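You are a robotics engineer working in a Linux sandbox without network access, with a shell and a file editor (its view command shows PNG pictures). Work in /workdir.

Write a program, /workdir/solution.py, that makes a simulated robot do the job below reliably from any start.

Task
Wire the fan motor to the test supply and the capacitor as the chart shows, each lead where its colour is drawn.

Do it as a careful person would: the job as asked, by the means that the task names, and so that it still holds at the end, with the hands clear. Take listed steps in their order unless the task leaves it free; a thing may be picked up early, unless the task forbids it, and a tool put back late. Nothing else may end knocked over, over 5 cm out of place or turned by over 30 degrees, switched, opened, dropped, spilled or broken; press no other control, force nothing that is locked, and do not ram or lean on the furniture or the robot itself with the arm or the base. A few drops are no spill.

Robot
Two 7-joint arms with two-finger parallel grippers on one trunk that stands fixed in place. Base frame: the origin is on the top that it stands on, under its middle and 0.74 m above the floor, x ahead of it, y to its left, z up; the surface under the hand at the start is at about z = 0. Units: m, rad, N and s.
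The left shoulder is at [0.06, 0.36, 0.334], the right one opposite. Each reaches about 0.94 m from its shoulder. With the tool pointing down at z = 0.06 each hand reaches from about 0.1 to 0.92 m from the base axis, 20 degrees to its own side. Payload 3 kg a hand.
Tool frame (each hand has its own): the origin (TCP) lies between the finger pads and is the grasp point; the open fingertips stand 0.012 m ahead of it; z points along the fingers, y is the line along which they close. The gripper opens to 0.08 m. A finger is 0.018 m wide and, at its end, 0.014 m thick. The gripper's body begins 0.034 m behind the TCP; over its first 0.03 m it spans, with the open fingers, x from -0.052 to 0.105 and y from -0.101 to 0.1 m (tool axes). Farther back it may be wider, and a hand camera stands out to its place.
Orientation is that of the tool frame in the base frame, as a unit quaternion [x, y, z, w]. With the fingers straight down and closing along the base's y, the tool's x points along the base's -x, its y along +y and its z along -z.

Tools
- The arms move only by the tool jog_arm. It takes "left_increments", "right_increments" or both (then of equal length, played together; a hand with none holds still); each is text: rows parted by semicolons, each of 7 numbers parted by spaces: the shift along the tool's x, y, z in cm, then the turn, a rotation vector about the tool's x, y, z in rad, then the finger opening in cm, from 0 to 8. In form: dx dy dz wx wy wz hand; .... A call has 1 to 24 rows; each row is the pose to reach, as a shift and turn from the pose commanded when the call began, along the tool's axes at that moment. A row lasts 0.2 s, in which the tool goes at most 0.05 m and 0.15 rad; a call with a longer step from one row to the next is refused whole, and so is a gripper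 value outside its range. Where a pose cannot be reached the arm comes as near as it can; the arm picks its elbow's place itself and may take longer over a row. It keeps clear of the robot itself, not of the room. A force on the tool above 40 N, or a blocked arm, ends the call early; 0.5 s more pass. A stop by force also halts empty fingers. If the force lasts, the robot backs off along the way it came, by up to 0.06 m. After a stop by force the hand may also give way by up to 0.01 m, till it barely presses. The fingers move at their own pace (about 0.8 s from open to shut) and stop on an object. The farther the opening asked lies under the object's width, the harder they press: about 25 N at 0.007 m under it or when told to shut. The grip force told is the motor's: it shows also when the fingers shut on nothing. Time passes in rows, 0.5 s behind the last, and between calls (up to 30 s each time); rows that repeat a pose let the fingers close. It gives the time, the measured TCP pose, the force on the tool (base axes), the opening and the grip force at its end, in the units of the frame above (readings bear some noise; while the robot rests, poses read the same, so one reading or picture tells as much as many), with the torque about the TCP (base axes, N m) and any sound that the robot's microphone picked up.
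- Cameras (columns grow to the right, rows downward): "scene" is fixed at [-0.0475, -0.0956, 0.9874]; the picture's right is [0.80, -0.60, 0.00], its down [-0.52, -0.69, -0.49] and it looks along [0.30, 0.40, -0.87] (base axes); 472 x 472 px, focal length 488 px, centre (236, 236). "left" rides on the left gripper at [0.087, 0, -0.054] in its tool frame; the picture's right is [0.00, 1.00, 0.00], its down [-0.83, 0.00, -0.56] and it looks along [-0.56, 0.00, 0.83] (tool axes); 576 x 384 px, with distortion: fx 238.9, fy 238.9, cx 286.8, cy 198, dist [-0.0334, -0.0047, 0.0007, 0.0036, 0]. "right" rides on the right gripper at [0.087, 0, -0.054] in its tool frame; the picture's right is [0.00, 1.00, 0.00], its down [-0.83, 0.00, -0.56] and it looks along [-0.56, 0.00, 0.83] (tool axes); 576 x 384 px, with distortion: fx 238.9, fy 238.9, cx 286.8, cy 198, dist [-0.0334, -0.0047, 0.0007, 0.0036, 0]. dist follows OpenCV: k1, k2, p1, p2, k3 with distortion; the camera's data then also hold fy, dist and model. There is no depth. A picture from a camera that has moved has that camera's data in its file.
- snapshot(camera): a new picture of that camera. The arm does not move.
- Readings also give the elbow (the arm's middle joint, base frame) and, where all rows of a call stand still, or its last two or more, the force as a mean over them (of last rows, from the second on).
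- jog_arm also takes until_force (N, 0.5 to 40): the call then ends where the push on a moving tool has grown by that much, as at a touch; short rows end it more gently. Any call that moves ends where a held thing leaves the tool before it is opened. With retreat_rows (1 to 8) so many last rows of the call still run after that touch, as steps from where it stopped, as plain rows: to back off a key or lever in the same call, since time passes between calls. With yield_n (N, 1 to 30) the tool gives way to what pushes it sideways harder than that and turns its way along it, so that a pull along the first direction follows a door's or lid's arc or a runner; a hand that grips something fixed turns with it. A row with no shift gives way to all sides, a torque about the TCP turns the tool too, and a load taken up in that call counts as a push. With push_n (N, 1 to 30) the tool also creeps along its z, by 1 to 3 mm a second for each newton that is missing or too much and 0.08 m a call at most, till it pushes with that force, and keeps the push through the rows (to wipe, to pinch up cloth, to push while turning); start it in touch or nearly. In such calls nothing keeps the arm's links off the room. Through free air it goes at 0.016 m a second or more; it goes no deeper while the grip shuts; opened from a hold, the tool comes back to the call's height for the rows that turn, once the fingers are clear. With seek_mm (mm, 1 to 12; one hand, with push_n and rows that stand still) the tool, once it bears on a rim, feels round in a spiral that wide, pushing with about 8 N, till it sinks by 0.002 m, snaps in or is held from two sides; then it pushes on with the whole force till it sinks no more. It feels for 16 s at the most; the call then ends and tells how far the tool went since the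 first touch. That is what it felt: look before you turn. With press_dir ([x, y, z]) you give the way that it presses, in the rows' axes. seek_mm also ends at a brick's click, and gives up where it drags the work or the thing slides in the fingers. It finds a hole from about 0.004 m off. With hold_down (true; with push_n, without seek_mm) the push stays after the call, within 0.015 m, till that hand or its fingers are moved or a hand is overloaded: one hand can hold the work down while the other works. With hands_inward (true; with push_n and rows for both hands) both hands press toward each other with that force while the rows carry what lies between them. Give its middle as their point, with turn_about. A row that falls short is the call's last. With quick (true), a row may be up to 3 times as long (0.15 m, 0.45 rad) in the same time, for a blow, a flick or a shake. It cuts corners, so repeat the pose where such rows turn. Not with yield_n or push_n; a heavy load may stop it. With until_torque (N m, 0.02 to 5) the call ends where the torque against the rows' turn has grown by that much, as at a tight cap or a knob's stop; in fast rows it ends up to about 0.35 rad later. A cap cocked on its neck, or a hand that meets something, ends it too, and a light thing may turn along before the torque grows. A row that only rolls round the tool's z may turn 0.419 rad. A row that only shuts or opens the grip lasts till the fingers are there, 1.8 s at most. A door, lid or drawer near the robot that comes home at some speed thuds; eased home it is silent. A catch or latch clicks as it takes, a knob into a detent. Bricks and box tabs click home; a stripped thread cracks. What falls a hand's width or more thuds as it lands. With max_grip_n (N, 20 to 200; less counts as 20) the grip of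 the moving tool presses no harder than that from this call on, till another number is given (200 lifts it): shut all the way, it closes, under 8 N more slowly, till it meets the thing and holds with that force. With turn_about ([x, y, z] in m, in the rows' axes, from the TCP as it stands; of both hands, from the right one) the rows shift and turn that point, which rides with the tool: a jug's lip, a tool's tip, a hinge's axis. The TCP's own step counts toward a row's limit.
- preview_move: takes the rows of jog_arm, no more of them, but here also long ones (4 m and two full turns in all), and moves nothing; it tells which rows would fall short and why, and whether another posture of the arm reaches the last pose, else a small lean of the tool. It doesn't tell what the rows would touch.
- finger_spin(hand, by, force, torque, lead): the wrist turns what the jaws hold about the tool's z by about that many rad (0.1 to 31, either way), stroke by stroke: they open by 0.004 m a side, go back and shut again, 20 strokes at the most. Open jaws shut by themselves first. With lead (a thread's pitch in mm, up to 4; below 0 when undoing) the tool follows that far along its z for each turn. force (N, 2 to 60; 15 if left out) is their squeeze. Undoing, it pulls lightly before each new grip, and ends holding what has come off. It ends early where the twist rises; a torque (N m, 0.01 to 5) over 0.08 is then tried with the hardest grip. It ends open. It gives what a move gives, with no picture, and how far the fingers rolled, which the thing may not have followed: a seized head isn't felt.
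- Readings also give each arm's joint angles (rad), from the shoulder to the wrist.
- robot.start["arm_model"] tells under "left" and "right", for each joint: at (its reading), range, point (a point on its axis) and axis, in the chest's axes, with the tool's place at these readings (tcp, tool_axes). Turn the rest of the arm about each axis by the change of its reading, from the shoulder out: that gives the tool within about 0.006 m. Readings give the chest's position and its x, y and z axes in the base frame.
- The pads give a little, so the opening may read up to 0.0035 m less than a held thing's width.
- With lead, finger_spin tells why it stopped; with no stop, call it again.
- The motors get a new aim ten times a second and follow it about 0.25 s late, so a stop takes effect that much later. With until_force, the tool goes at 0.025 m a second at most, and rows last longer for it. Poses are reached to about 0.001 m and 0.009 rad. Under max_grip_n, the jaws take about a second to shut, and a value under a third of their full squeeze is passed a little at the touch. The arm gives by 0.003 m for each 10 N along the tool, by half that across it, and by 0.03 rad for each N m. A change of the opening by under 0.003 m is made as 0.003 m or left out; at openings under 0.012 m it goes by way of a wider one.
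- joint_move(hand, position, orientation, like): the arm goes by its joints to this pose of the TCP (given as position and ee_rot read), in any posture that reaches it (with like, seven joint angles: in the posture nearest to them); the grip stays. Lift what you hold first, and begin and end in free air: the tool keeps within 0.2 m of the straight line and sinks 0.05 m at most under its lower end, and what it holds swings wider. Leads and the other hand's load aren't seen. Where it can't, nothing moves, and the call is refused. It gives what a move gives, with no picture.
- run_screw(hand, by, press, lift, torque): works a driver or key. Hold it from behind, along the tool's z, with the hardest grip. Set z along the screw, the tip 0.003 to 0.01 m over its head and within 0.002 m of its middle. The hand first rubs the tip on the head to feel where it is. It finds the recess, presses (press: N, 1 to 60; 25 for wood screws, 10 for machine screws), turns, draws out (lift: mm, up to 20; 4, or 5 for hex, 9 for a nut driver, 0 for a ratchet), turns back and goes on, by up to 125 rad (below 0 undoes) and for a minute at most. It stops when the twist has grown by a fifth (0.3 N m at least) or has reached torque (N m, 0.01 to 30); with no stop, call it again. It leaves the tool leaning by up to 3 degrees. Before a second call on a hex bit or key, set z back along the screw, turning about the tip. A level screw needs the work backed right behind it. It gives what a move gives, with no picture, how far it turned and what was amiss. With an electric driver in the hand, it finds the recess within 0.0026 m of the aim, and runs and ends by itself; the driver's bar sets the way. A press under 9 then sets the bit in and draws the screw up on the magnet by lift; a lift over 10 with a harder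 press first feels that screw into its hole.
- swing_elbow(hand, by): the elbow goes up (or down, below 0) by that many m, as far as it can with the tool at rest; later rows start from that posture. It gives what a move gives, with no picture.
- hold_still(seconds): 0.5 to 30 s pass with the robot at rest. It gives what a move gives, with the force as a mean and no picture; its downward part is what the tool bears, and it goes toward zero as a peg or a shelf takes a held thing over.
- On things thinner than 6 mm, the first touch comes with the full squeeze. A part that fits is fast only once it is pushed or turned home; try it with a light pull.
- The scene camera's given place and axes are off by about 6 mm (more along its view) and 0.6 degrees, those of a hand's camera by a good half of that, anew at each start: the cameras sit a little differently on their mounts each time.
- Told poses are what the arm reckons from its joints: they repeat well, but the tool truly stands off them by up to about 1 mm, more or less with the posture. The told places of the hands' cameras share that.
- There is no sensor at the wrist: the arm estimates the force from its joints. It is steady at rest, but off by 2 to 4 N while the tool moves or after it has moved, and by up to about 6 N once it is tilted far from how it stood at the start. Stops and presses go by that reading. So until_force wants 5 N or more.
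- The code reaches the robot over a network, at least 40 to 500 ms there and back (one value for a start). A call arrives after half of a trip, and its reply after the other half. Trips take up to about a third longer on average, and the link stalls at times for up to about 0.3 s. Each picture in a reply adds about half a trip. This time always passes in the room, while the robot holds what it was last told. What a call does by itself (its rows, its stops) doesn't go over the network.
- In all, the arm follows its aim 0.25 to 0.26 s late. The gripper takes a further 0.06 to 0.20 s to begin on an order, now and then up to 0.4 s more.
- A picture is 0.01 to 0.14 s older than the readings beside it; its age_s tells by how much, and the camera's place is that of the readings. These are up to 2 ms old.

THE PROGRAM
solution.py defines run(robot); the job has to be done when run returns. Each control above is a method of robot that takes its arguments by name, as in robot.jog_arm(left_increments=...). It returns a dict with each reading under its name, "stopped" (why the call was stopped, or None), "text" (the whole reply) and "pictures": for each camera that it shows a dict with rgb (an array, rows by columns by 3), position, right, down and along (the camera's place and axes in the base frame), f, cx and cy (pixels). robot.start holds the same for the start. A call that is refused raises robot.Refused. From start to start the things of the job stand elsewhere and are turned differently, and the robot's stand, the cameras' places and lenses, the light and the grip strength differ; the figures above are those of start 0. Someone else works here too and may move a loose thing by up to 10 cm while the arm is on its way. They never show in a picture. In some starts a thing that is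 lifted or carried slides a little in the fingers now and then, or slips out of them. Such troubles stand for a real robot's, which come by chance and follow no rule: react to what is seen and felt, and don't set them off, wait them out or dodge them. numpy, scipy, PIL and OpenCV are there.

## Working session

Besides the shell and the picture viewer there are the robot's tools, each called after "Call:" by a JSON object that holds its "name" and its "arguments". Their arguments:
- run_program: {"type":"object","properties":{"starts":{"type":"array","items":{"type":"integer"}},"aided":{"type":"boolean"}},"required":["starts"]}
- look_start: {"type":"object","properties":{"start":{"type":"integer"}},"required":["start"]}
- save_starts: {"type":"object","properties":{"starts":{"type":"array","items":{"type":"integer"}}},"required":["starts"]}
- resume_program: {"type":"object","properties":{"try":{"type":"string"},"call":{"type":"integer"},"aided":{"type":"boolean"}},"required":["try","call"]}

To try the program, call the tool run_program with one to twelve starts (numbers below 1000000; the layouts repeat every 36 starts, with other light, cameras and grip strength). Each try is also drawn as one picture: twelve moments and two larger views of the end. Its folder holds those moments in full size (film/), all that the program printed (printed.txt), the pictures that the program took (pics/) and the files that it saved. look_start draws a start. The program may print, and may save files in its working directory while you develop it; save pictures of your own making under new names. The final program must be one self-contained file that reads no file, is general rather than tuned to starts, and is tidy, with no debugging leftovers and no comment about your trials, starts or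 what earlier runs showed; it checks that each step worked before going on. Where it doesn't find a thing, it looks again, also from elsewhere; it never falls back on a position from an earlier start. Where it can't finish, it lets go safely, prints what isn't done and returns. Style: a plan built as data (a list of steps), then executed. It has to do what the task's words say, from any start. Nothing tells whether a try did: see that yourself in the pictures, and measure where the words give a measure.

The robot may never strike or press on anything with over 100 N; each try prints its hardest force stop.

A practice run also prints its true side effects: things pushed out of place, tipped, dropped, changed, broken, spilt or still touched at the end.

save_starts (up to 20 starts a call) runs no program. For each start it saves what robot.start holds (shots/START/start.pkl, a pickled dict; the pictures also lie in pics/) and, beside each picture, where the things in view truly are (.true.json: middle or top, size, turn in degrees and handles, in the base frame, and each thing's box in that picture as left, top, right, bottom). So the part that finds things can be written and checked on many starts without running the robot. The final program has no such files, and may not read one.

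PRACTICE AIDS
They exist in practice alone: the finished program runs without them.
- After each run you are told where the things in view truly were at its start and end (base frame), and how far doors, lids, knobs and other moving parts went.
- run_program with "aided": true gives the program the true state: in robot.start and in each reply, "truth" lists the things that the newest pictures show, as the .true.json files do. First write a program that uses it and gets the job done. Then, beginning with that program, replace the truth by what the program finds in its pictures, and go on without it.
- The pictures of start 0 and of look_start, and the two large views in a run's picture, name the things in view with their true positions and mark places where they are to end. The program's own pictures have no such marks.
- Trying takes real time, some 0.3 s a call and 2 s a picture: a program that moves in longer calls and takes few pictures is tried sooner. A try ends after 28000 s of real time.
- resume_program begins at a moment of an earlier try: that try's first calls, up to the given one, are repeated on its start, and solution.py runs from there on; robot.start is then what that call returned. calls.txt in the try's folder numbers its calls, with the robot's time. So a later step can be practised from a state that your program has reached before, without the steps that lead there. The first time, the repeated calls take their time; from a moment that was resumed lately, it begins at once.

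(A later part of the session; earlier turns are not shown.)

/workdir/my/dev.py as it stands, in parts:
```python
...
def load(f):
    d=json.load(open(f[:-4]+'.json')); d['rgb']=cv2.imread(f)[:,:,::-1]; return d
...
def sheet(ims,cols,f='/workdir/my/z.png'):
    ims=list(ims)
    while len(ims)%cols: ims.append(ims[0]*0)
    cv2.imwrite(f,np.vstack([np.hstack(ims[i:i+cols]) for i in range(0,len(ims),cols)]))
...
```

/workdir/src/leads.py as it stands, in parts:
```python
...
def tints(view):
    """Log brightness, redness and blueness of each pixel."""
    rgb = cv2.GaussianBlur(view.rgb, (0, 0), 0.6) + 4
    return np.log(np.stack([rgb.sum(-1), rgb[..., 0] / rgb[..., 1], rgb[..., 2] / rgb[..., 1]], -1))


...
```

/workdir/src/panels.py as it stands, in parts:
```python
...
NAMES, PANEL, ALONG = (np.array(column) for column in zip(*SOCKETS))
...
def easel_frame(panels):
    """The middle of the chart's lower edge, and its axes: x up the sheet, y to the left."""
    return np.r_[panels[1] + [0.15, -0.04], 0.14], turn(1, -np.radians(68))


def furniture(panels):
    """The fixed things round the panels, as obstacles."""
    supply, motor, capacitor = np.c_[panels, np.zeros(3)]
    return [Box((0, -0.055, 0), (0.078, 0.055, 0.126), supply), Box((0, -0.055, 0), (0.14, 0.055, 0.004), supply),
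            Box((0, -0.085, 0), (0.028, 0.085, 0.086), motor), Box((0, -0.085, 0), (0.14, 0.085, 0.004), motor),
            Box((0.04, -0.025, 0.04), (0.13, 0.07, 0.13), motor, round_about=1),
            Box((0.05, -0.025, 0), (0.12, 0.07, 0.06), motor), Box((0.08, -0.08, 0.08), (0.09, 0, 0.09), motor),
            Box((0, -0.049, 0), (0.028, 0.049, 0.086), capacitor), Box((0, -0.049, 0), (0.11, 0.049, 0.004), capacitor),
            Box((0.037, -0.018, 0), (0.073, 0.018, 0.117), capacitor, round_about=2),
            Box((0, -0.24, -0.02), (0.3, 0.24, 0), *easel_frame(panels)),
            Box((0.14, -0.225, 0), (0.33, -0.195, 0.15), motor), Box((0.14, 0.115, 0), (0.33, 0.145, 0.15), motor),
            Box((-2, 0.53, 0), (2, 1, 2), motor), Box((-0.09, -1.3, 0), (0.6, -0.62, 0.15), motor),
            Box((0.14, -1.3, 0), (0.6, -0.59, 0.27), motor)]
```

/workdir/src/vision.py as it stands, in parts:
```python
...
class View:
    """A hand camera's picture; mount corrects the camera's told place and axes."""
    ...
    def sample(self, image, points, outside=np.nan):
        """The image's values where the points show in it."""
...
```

View /workdir/my/z.png

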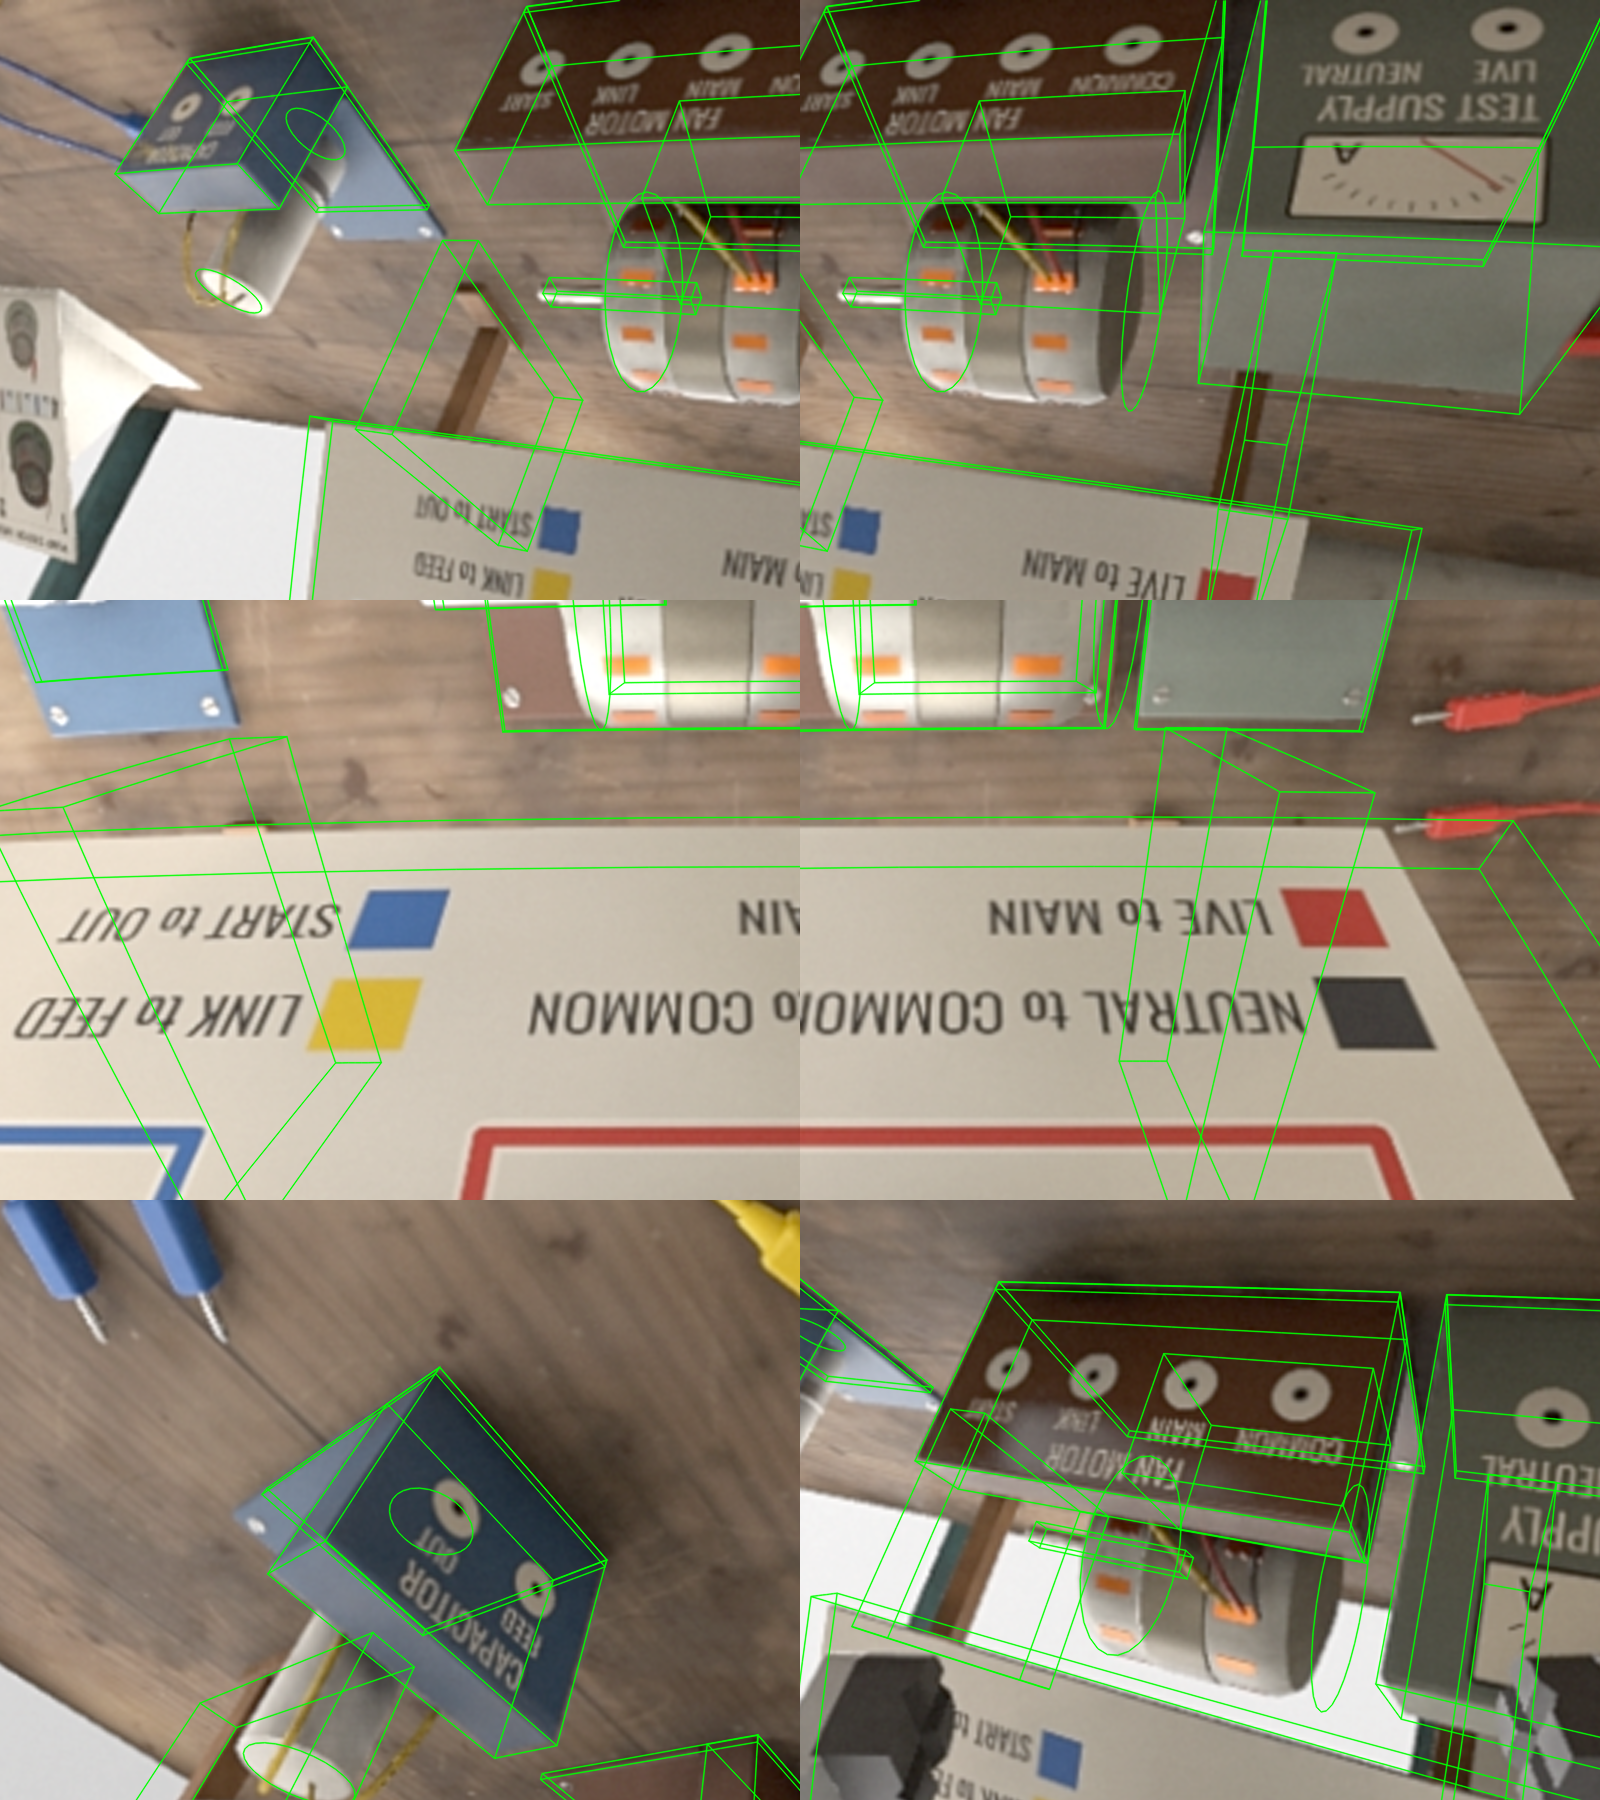

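```bash
cd /workdir; python - <<'EOF'
s=open('/workdir/src/panels.py').read()
s=s.replace("[0.15, -0.04], 0.14]","[0.151, -0.05], 0.14]").replace("Box((0, -0.24, -0.02), (0.3, 0.24, 0)","Box((0, -0.22, -0.02), (0.3, 0.22, 0)")
s=s.replace("(0.11, 0.049, 0.004)","(0.14, 0.049, 0.004)").replace("(0.13, 0.07, 0.13), motor","(0.13, 0.064, 0.13), motor").replace("(0.12, 0.07, 0.06)","(0.12, 0.064, 0.06)")
s=s.replace("Box((0.14, -0.225, 0)","Box((0.18, -0.225, 0)").replace("Box((0.14, 0.115, 0)","Box((0.18, 0.115, 0)").replace("Box((0.037, -0.018, 0), (0.073, 0.018, 0.117)","Box((0.035, -0.019, 0), (0.073, 0.019, 0.118)")
s+='''

def read_chart(view, panels):
    """The colour that the chart draws at each socket, or None if its row of dots is not all seen."""
    origin, axes = easel_frame(panels)
    up, left = np.meshgrid(np.arange(0.01, 0.28, 0.001), np.arange(0.21, -0.21, -0.001), indexing="ij")
    tint = view.sample(tints(view), origin + np.stack([up, left, 0 * up], -1) @ axes.T)
    light, red, blue = np.moveaxis(np.nan_to_num(tint - np.nanmedian(tint, (0, 1))), -1, 0)
    inks = {"red": red > 0.55, "yellow": (blue < -0.55) & (red < 0.45), "blue": blue - red > 0.6,
            "black": (light < -0.65) & (np.abs(red) < 0.25) & (np.abs(blue) < 0.25)}
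    dots = []
    for colour, ink in inks.items():
        depth = ndimage.distance_transform_edt(ink)
        labels, count = ndimage.label(depth > 5)
        dots += [(*ndimage.center_of_mass(labels == i), colour) for i in range(1, count + 1) if depth[labels == i].max() < 11]
    for level, _, _ in dots:
        row = [colour for height, _, colour in sorted(dots, key=lambda dot: dot[1]) if abs(height - level) < 7]
        if sorted(row) == sorted(COLOURS * 2):
            return dict(zip(NAMES, row))
    return None
'''
open('/workdir/src/panels.py','w').write(s)
EOF
cat > my/t.py <<'EOF'
exec(open('/workdir/my/dev.py').read())
D=pickle.load(open('/tmp/D.pkl','rb')); ims=[]
for n,V,S,F,panels in D:
    r=[read_chart(v,panels) for v in (V[1],View(load(f'/workdir/runs/007_start{n}/pics/000_left.png')))]; print(n,[x and ''.join(c[0] if c!='black' else 'k' for c in x.values()) for x in r])
    if n<4:
        origin, axes = easel_frame(panels)
        up, left = np.meshgrid(np.arange(0.28, 0.01, -0.001), np.arange(0.21, -0.21, -0.001), indexing="ij")
        ims.append(np.nan_to_num(V[1].sample(V[1].rgb, origin + np.stack([up, left, 0 * up], -1) @ axes.T))[:,:,::-1].astype(np.uint8))
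sheet(ims,2)
EOF
OMP_NUM_THREADS=1 python my/t.py
```

```text
0 [None, 'rkkrybyb']
1 [None, None]
2 [None, None]
3 [None, None]
4 [None, None]
5 [None, None]
6 [None, None]
7 [None, None]
8 [None, None]
9 [None, 'rkkrybyb']
10 [None, 'rkkrybyb']
11 [None, None]
```

View /workdir/my/z.png

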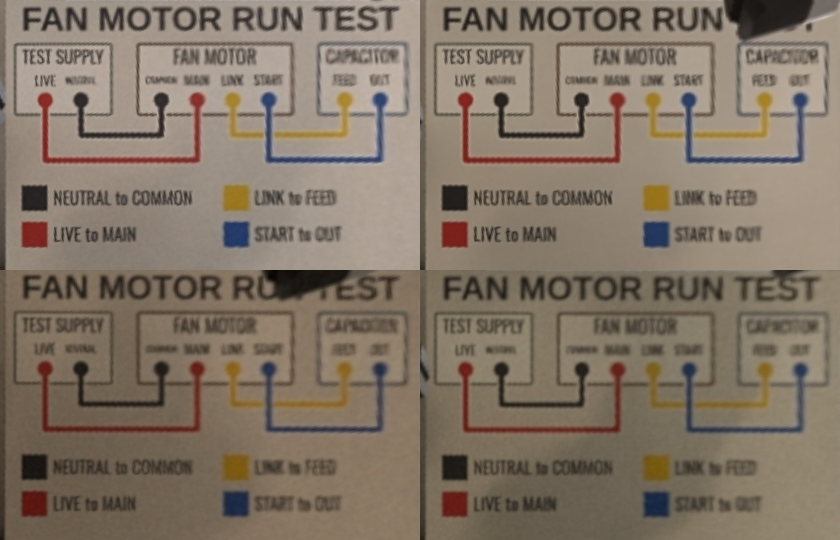

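```bash
cd /workdir && wc -l src/*.py && cat src/core.py
```

```text
  215 src/core.py
  108 src/leads.py
  208 src/motion.py
  114 src/panels.py
  106 src/vision.py
  751 total
import numpy as np
import cv2
from scipy import ndimage
from scipy.optimize import least_squares
from scipy.spatial.transform import Rotation

PI = np.pi
EX, EY, EZ = np.eye(3)
DOWN = np.diag([-1.0, 1.0, -1.0])
HANDS = ("left", "right")


class Trouble(Exception):
    """A step did not work out."""


# ---------------------------------------------------------------- geometry

def turn(axis, angle):
    """Rotation matrices about base axis 0, 1 or 2."""
    angle = np.asarray(angle, float)
    i, j = (axis + 1) % 3, (axis + 2) % 3
    out = np.zeros(angle.shape + (3, 3))
    out[..., axis, axis] = 1
    out[..., i, i] = out[..., j, j] = np.cos(angle)
    out[..., j, i] = np.sin(angle)
    out[..., i, j] = -np.sin(angle)
    return out


def unit(v):
    return v / np.linalg.norm(v, axis=-1, keepdims=True)


def norm(v):
    return np.linalg.norm(v, axis=-1)


def heading(angle):
    return np.array([np.cos(angle), np.sin(angle), 0.0])


def wrap(angle):
    return (angle + PI) % (2 * PI) - PI


def tool_axes(yaw, pitch=0.0, roll=0.0):
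    """The tool's axes with the camera looking along yaw; pitch leans the fingers that way."""
    return turn(2, yaw) @ turn(0, roll) @ turn(1, -pitch) @ DOWN


def angle_between(a, b):
    return np.arccos(np.clip((np.einsum("...ij,...ij", a, b) - 1) / 2, -1, 1))


def grid(*spans):
    return np.stack(np.meshgrid(*spans, indexing="ij"), -1).reshape(-1, len(spans))


def between(first, second, share):
    """The pose that lies a share of the way from one (position, axes) to another."""
    spin = Rotation.from_matrix(first[1].T @ second[1]).as_rotvec()
    return first[0] + (second[0] - first[0]) * share, first[1] @ Rotation.from_rotvec(spin * share).as_matrix()


class Box:
    """An obstacle given by two corners in its own frame; with round_about, the cylinder about that axis within them."""

    def __init__(self, low, high, origin=(0, 0, 0), axes=np.eye(3), round_about=None):
        low, high = np.array(low, float), np.array(high, float)
        self.axes, self.round_about = axes, round_about
        self.middle = np.asarray(origin) + axes @ (low + high) / 2
        self.half = (high - low) / 2

    def distance(self, points):
        local = np.abs((points - self.middle) @ self.axes)
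        d = local - self.half
        if self.round_about is not None:
            k = self.round_about
            d = np.stack([d[..., k], np.hypot(local[..., k - 1], local[..., k - 2]) - self.half[k - 1]], -1)
        out = np.maximum(d, 0)
        return np.sqrt(np.einsum("...i,...i", out, out)) + np.minimum(d.max(-1), 0)


# ---------------------------------------------------------------- the arms

# Link lengths (a, d, alpha) of the right arm; the left one is its mirror image.
LINKS = [(0, 0, 0), (0, 0, -PI / 2), (0, 0.316, PI / 2), (0.0825, 0, PI / 2),
         (-0.0825, 0.384, -PI / 2), (0, 0, PI / 2), (0.088, 0, PI / 2)]
SIGNS = np.array([1, 1, 1, -1, 1, -1, 1.0])
OFFSETS = np.array([0, 0, 0, 0, 0, PI, PI / 4])
WRIST_TO_TCP = 0.207
FLANGE = turn(2, 3 * PI / 4)

# Balls (link, x, y, z, radius) that fill the arm; link 0 is the foot, link 8 the tool, its fingers last.
BALLS = np.array(
    [(0, 0, 0, z, 0.083) for z in (-0.304, -0.269, -0.234, -0.209)]
    + [(0, -0.09, 0.035, -0.3, 0.065), (0, -0.09, -0.035, -0.3, 0.065), (0, -0.06, 0, -0.264, 0.065),
       (1, 0, 0, -0.17, 0.06), (1, 0, 0, -0.12, 0.06), (1, 0, -0.04, -0.06, 0.055),
       (1, 0, -0.03, 0, 0.06), (1, 0, -0.075, 0, 0.056),
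       (2, 0, 0, 0.03, 0.06), (2, 0, 0, 0.075, 0.056), (2, 0, -0.06, 0.04, 0.055),
       (2, 0, -0.12, 0, 0.06), (2, 0, -0.17, 0, 0.06),
       (3, 0, 0, -0.1, 0.06), (3, 0, 0, -0.06, 0.055), (3, 0.04, 0.03, -0.03, 0.05),
       (3, 0.08, 0.06, 0, 0.055), (3, 0.08, 0.02, 0, 0.055),
       (4, 0, 0, 0.02, 0.055), (4, 0, 0, 0.06, 0.055), (4, -0.04, 0.04, 0.03, 0.05),
       (4, -0.08, 0.06, 0, 0.055), (4, -0.08, 0.095, 0, 0.06),
       (5, 0, 0, -0.22, 0.06), (5, 0, 0.05, -0.18, 0.045), (5, 0, 0.08, -0.14, 0.033),
       (5, 0, 0.085, -0.11, 0.033), (5, 0, 0.09, -0.08, 0.033), (5, 0, 0.095, -0.05, 0.033),
       (5, 0, 0.03, 0, 0.05), (5, 0, 0.082, 0, 0.05),
       (6, 0, 0, 0, 0.048), (6, 0.04, 0, 0, 0.045), (6, 0.088, 0.048, 0, 0.045),
       (6, 0.088, 0.02, 0, 0.047), (6, 0.088, -0.015, 0, 0.047),
       (7, 0, 0, 0.07, 0.047), (7, 0.035, 0.035, 0.08, 0.028), (7, 0.05, 0.05, 0.083, 0.022)]
    + [(8, 0, y, -0.056, 0.021) for y in (-0.078, -0.05, 0.05, 0.078)]
    + [(8, x, y, -0.04, 0.005) for x in (-0.014, 0.014) for y in (-0.05, -0.025, 0, 0.025, 0.05)]
    + [(8, x, y, -0.04, 0.005) for x in (-0.006, 0.006) for y in (-0.092, 0.092)]
    + [(8, 0, y, -0.082, 0.026) for y in (-0.075, -0.04, 0.04, 0.075)]
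    + [(8, 0, 0, -0.078, 0.031), (8, 0.055, 0, -0.076, 0.01), (8, 0.092, 0, -0.062, 0.013)]
    + [(8, x, y, z, 0.004) for x, z in ((0.095, -0.053), (0.083, -0.061)) for y in (-0.009, 0.009)]
    + [(8, x, y, z, 0.003) for x, z in ((-0.033, -0.047), (-0.049, -0.047), (-0.049, -0.072)) for y in (-0.015, 0.015)]
    + [(8, 0, s * y, z, r) for y, z, r in ((0.007, 0.003, 0.009), (0.012, -0.012, 0.01), (0.014, -0.026, 0.011))
       for s in (-1, 1)])
BALL_LINK = BALLS[:, 0].astype(int)
RADII = BALLS[:, 4]
FINGER = np.arange(len(BALLS)) >= len(BALLS) - 6
TOOL = BALL_LINK == 8
INNER, OUTER = (BALL_LINK <= 5) & ~((BALL_LINK == 5) & (BALLS[:, 3] > -0.06)), BALL_LINK >= 5
# For the balls of one arm that can meet, the distance at which they touch.
TOUCH = np.array([[ra + rb if a <= 2 or b - a >= 3 else -1 for b, rb in zip(BALL_LINK[OUTER], RADII[OUTER])]
                  for a, ra in zip(BALL_LINK[INNER], RADII[INNER])])


def ball_places(opening):
    local = BALLS[:, 1:4].copy()
    local[FINGER, 1] += np.sign(local[FINGER, 1]) * opening / 2
    return local


def gaps(a, b):
    """Distances between two sets of points, for many postures at once."""
    square = (a * a).sum(-1)[..., None] + (b * b).sum(-1)[..., None, :] - 2 * a @ np.swapaxes(b, -1, -2)
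    return np.sqrt(np.maximum(square, 0))


class Arm:
    """Kinematics of one arm."""

    def __init__(self, hand, start):
        model = start["arm_model"][hand]
        self.mirror = np.array([1, -1 if hand == "left" else 1, 1.0])
        self.shoulder = np.array(start["chest position"]) + model["point"][1]
        self.range = np.array(model["range"])

    def frames(self, q):
        q = np.atleast_2d(q) * SIGNS + OFFSETS
        axes, points = [np.broadcast_to(np.eye(3), (len(q), 3, 3))], [np.zeros((len(q), 3))]
        for i, (a, d, alpha) in enumerate(LINKS):
            r = axes[-1] @ turn(0, alpha)
            points.append(points[-1] + r[:, :, 0] * a + r[:, :, 2] * d)
            axes.append(r @ turn(2, q[:, i]))
        points.append(points[-1] + axes[-1][:, :, 2] * WRIST_TO_TCP)
        axes.append(axes[-1] @ FLANGE * self.mirror)
        return self.shoulder + np.stack(points, 1) * self.mirror, np.stack(axes, 1) * self.mirror[:, None]

    def pose(self, q):
        points, axes = self.frames(q)
        return (points[0, -1], axes[0, -1]) if np.ndim(q) == 1 else (points[:, -1], axes[:, -1])

    def balls(self, q, opening):
        points, axes = self.frames(q)
        return points[:, BALL_LINK] + (axes[:, BALL_LINK] @ ball_places(opening)[:, :, None])[..., 0]

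    def slack(self, q):
        """How far the joints are from their stops."""
        return np.minimum(q - self.range[:, 0], self.range[:, 1] - q).min(-1)

    def postures(self, position, axes, count=90):
        """The joint angles that reach a pose, sampled along the last joint."""
        axes = self.mirror[:, None] * axes * self.mirror
        t7 = np.linspace(self.range[6, 0] + 0.05, self.range[6, 1] - 0.05, count) + OFFSETS[6]
        r6 = axes @ FLANGE.T @ turn(2, -t7) @ turn(0, -PI / 2)
        home = axes[:, 2] * WRIST_TO_TCP + LINKS[6][0] * r6[:, :, 0] - (position - self.shoulder) * self.mirror
        upper, lower, crank = LINKS[2][1], LINKS[4][1], LINKS[3][0]
        l1, l2 = np.hypot(upper, crank), np.hypot(lower, crank)
        u = np.einsum("nji,nj->ni", r6, home)
        with np.errstate(invalid="ignore"):
            t4 = (np.arccos((l1 ** 2 + l2 ** 2 - norm(home) ** 2) / (2 * l1 * l2))
                  + np.arctan2(upper, crank) + np.arctan2(lower, crank) - 2 * PI)
            side = np.sign(crank - crank * np.cos(t4) - upper * np.sin(t4))
            rise = np.arcsin((crank * np.sin(t4) - upper * np.cos(t4) - lower) / np.hypot(u[:, 0], u[:, 1]))
        found = []
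        for t6 in (rise, PI - rise):
            t6 = (t6 - np.arctan2(u[:, 1], u[:, 0]) + 1.2) % (2 * PI) - 1.2
            r56 = turn(0, PI / 2) @ turn(2, t6)
            v = np.einsum("nij,nj->ni", r56, u)
            t5 = np.arctan2(-v[:, 1] * side, v[:, 0] * side)
            r3 = r6 @ np.swapaxes(turn(0, PI / 2) @ turn(2, t4) @ turn(0, -PI / 2) @ turn(2, t5) @ r56, 1, 2)
            for s in (1, -1):
                found.append(np.stack([np.arctan2(s * r3[:, 1, 2], s * r3[:, 0, 2]),
                                       s * np.arccos(np.clip(r3[:, 2, 2], -1, 1)),
                                       np.arctan2(s * r3[:, 2, 1], -s * r3[:, 2, 0]), t4, t5, t6, t7], 1))
        q = (np.vstack(found) - OFFSETS) * SIGNS
        return q[self.slack(q) > 0]

    def follow(self, q, position, axes):
        """Moves postures by the shortest way to a pose near by; tells which of them get there."""
        for step in range(5):
            points, frames = self.frames(q)
            miss = np.c_[position - points[:, -1],
                         0.2 * Rotation.from_matrix(axes @ np.swapaxes(frames[:, -1], 1, 2)).as_rotvec()]
            hinges = frames[:, 1:8, :, 2] * SIGNS[:, None] * self.mirror[1]
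            jacobian = np.concatenate([np.cross(hinges, points[:, -1:] - points[:, 1:8]), 0.2 * hinges], -1)
            if step < 4:
                square = np.swapaxes(jacobian, 1, 2) @ jacobian + 1e-5 * np.eye(6)
                q = q + np.clip((jacobian @ np.linalg.solve(square, miss[..., None]))[..., 0], -0.2, 0.2)
        return q, norm(miss) < 0.001
```

```bash
cd /workdir && cat src/motion.py
```

```text
# ---------------------------------------------------------------- moving

POLE = [Box((-0.03, -0.03, 0), (0.03, 0.03, 1.0)), Box((-0.1, -0.05, 0), (0.07, 0.05, 0.12))]
KEEP_OFF = 0.021  # the gap that the controller keeps between parts of the robot
PARKED = {"left": np.array([-0.8, -0.45, 0, 1.9, 0, 1.5, 0]), "right": np.array([0.0, -0.45, 0, 1.9, 0, 1.5, 0])}
BARRED = 100.0


def other(hand):
    return HANDS[hand == "left"]


class Body:
    """The robot: its readings, its room to move, and its motions. One arm works while the other is parked."""

    def __init__(self, robot):
        self.robot = robot
        self.state = robot.start
        self.arms = {hand: Arm(hand, robot.start) for hand in HANDS}
        self.opening = {hand: self.width(hand) for hand in HANDS}
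        self.resting = {hand: self.arms[hand].balls(self.joints(hand), 0.08)[0] for hand in HANDS}
        self.furniture, self.clutter = [], []
        self.random = np.random.default_rng(1)

    def joints(self, hand):
        return np.array(self.state[hand + "_joint angles"])

    def pose(self, hand):
        return np.array(self.state[hand + "_position"]), Rotation.from_quat(self.state[hand + "_ee_rot"]).as_matrix()

    def width(self, hand):
        return self.state[hand + "_gripper_width"]

    def room(self, points, radii):
        return (np.min([points[..., 2]] + [box.distance(points) for box in self.furniture + self.clutter], 0) - radii).min(-1)

    def tool_clearance(self, poses, opening):
        """For each pose of a hand: the gap to the robot's feet and pole beyond what must be kept, and to the room."""
        points = np.array([position + ball_places(opening)[TOOL] @ axes.T for position, axes in poses])
        feet = np.vstack([balls[BALL_LINK == 0] for balls in self.resting.values()])
        own = np.min([(gaps(points, feet) - np.tile(RADII[BALL_LINK == 0], 2)).min(2)]
                     + [box.distance(points) for box in POLE], 0)
        return (own - RADII[TOOL]).min(1) - KEEP_OFF, self.room(points, RADII[TOOL])

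    def clearance(self, hand, q, opening, part=BALL_LINK > 1):
        """The same for postures of an arm, or of a part of it."""
        balls = self.arms[hand].balls(q, opening)
        own = (gaps(balls[:, INNER], balls[:, OUTER]) - TOUCH)[:, BALL_LINK[INNER] > 0].min((1, 2))
        moving, radii = balls[:, part], RADII[part]
        still = np.vstack([self.resting[other(hand)][~TOOL | (RADII > 0.011)], balls[0, BALL_LINK == 0]])
        sizes = np.r_[RADII[~TOOL | (RADII > 0.011)], RADII[BALL_LINK == 0]]
        outer = BALL_LINK[part] > 3
        own = np.min([own, ((gaps(moving[:, outer], still) - sizes).min(2) - radii[outer]).min(1)]
                     + [(box.distance(moving) - radii).min(1) for box in POLE], 0)
        return own - KEEP_OFF, self.room(moving, radii)

    def strain(self, hand, q):
        """A cost for how near the arm's links come to stops and obstacles."""
        own, room = self.clearance(hand, q, 0.02, (BALL_LINK > 1) & ~TOOL)
        slack = self.arms[hand].slack(q)
        cost = 2 * np.exp(-own.clip(0) / 0.012) + 2 * np.exp(-room.clip(0) / 0.015) + 3 * np.exp(-slack.clip(0) / 0.1)
        return cost + BARRED * ((own < 0) | (room < 0.005) | (slack < 0.04))

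    def postures(self, hand, pose, count=14):
        """Some easy and unlike postures for a pose."""
        q = self.arms[hand].postures(*pose, 64)
        if not len(q):
            return q
        cost, chosen = self.strain(hand, q), []
        for i in np.argsort(cost):
            if cost[i] < BARRED and len(chosen) < count and all(norm(q[i] - q[j]) > 0.45 for j in chosen):
                chosen.append(i)
        return q[chosen]

    def track(self, hand, q, poses):
        """Where postures end up as the tool passes through the poses, and their worst strain on the way."""
        trail, lost = [q], np.zeros(len(q), bool)
        for pose in poses:
            q, there = self.arms[hand].follow(q, *pose)
            lost |= ~there | (np.abs(q - trail[-1]).max(1) > 0.5)
            trail.append(q)
        return q, self.strain(hand, np.vstack(trail)).reshape(len(trail), -1).max(0) + BARRED * lost

    def find_path(self, hand, begin, goal, opening, allowed=None, tries=700):
        """Joint-space waypoints between two postures, or None; allowed judges the tool's poses on the way."""
        arm, ends = self.arms[hand], np.array([begin, goal])
        own, room = self.clearance(hand, ends, opening)

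        def passable(a, b):
            q = np.linspace(a, b, int(np.abs(b - a).max() / 0.04) + 2)
            points, axes = arm.pose(q)
            line = np.linspace(points[0], points[-1], len(q))
            if norm(points - line).max() > 0.12 or points[:, 2].min() < line[:, 2].min() - 0.04:
                return False
            if allowed is not None and not allowed(points, axes).all():
                return False
            away = np.abs(q[:, None] - ends).max(2) * 0.06 - 0.003
            own_now, room_now = self.clearance(hand, q, opening)
            return ((own_now > np.minimum((own + away).min(1), 0.006))
                    & (room_now > np.minimum((room + away).min(1), 0.025))).all()

        if passable(begin, goal):
            return [goal]
        trees = [([begin], [0]), ([goal], [0])]

        def grow(tree, target):
            nodes, parents = tree
            i = int(np.argmin(norm(np.array(nodes) - target)))
            new = nodes[i] + (target - nodes[i]) * min(1, 0.4 / (norm(target - nodes[i]) + 1e-9))
            if not passable(nodes[i], new):
                return None
            nodes.append(new)
            parents.append(i)
            return new

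        def branch(nodes, parents):
            chain = [len(nodes) - 1]
            while chain[-1]:
                chain.append(parents[chain[-1]])
            return [nodes[i] for i in chain]

        for n in range(tries):
            target = begin + (goal - begin) * self.random.random() + self.random.normal(size=7) * (0.25 + n / tries)
            new = grow(trees[n % 2], np.clip(target, arm.range[:, 0] + 0.08, arm.range[:, 1] - 0.08))
            while new is not None:
                reached = grow(trees[1 - n % 2], new)
                if reached is None:
                    break
                if norm(reached - new) < 1e-6:
                    return self.shorten(branch(*trees[0])[::-1] + branch(*trees[1])[1:], passable)[1:]
        return None

    def shorten(self, path, passable):
        for _ in range(100):
            if len(path) < 3:
                break
            i = self.random.integers(1, len(path) - 1)
            if passable(path[i - 1], path[i + 1]):
                del path[i]
                continue
            moved = path[i] + ((path[i - 1] + path[i + 1]) / 2 - path[i]) * self.random.random(7)
            if passable(path[i - 1], moved) and passable(moved, path[i + 1]):
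                path[i] = moved
        return path

    def swing(self, hand, q):
        """Goes by the joints to a posture; tells whether the robot took the order."""
        position, axes = self.arms[hand].pose(q)
        try:
            self.state = self.robot.joint_move(hand=hand, position=position.tolist(), like=q.tolist(),
                                               orientation=Rotation.from_matrix(axes).as_quat().tolist())
        except self.robot.Refused as why:
            print("DBG refused", hand, q.round(2).tolist(), self.joints(hand).round(2).tolist(), np.round(self.clearance(hand, q, 0.013), 3).ravel().tolist(), why)
            return False
        if np.abs(self.joints(hand) - q).max() > 0.35: print("DBG swing off", hand, (self.joints(hand) - q).round(2))
        if self.state["stopped"]:
            raise Trouble(f"the {hand} arm was stopped: {self.state['stopped']}")
        return True

    def travel(self, hand, goal, allowed=None):
        """Goes round the obstacles to a posture."""
        for attempt in range(4):
            begin = self.joints(hand)
            path = self.find_path(hand, begin, goal, self.width(hand), allowed)
            if path is None:
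                break
            if attempt:
                path = [q for a, b in zip([begin] + path, path) for q in np.linspace(a, b, int(norm(b - a) / 0.5) + 2)[1:]]
            if all(self.swing(hand, q) for q in path):
                return
        raise Trouble(f"the {hand} arm found no way")

    def park(self, hand):
        if norm(self.pose(hand)[0] - self.arms[hand].pose(PARKED[hand])[0]) > 0.02:
            self.travel(hand, PARKED[hand])
        self.resting[hand] = self.arms[hand].balls(self.joints(hand), 0.08)[0]

    def go(self, hand, goal):
        """Takes an empty hand to a posture, with the other one out of the way."""
        self.park(other(hand))
        self.travel(hand, goal)

    def effort(self, hand, q):
        return norm((q - self.joints(hand)) * [1, 1, 1, 1, 0.7, 0.7, 0.5])

    def rows(self, hand, poses):
        here, axes = self.pose(hand)
        rows = [np.r_[(p - here) @ axes * 100, Rotation.from_matrix(axes.T @ r).as_rotvec(), self.opening[hand] * 100]
                for p, r in poses]
        return {hand + "_increments": "; ".join(" ".join(f"{value:.4f}" for value in row) for row in rows)}

    def jog(self, hand, poses, **options):
        """Plays poses, given in the base frame, as the rows of one call."""
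        self.state = self.robot.jog_arm(**self.rows(hand, poses), **options)
        return self.state

    def glide(self, hand, pose, step=0.015, **options):
        """Moves the tool along a straight line; tells whether it got there."""
        now = self.pose(hand)
        count = min(int(max(norm(pose[0] - now[0]), angle_between(pose[1], now[1]) / 5) / step) + 1, 24)
        self.jog(hand, [between(now, pose, (i + 1) / count) for i in range(count)], **options)
        return norm(self.pose(hand)[0] - pose[0]) < 0.0025 and angle_between(self.pose(hand)[1], pose[1]) < 0.04

    def grip(self, hand, opening):
        self.opening[hand] = opening
        self.jog(hand, [self.pose(hand)])
```

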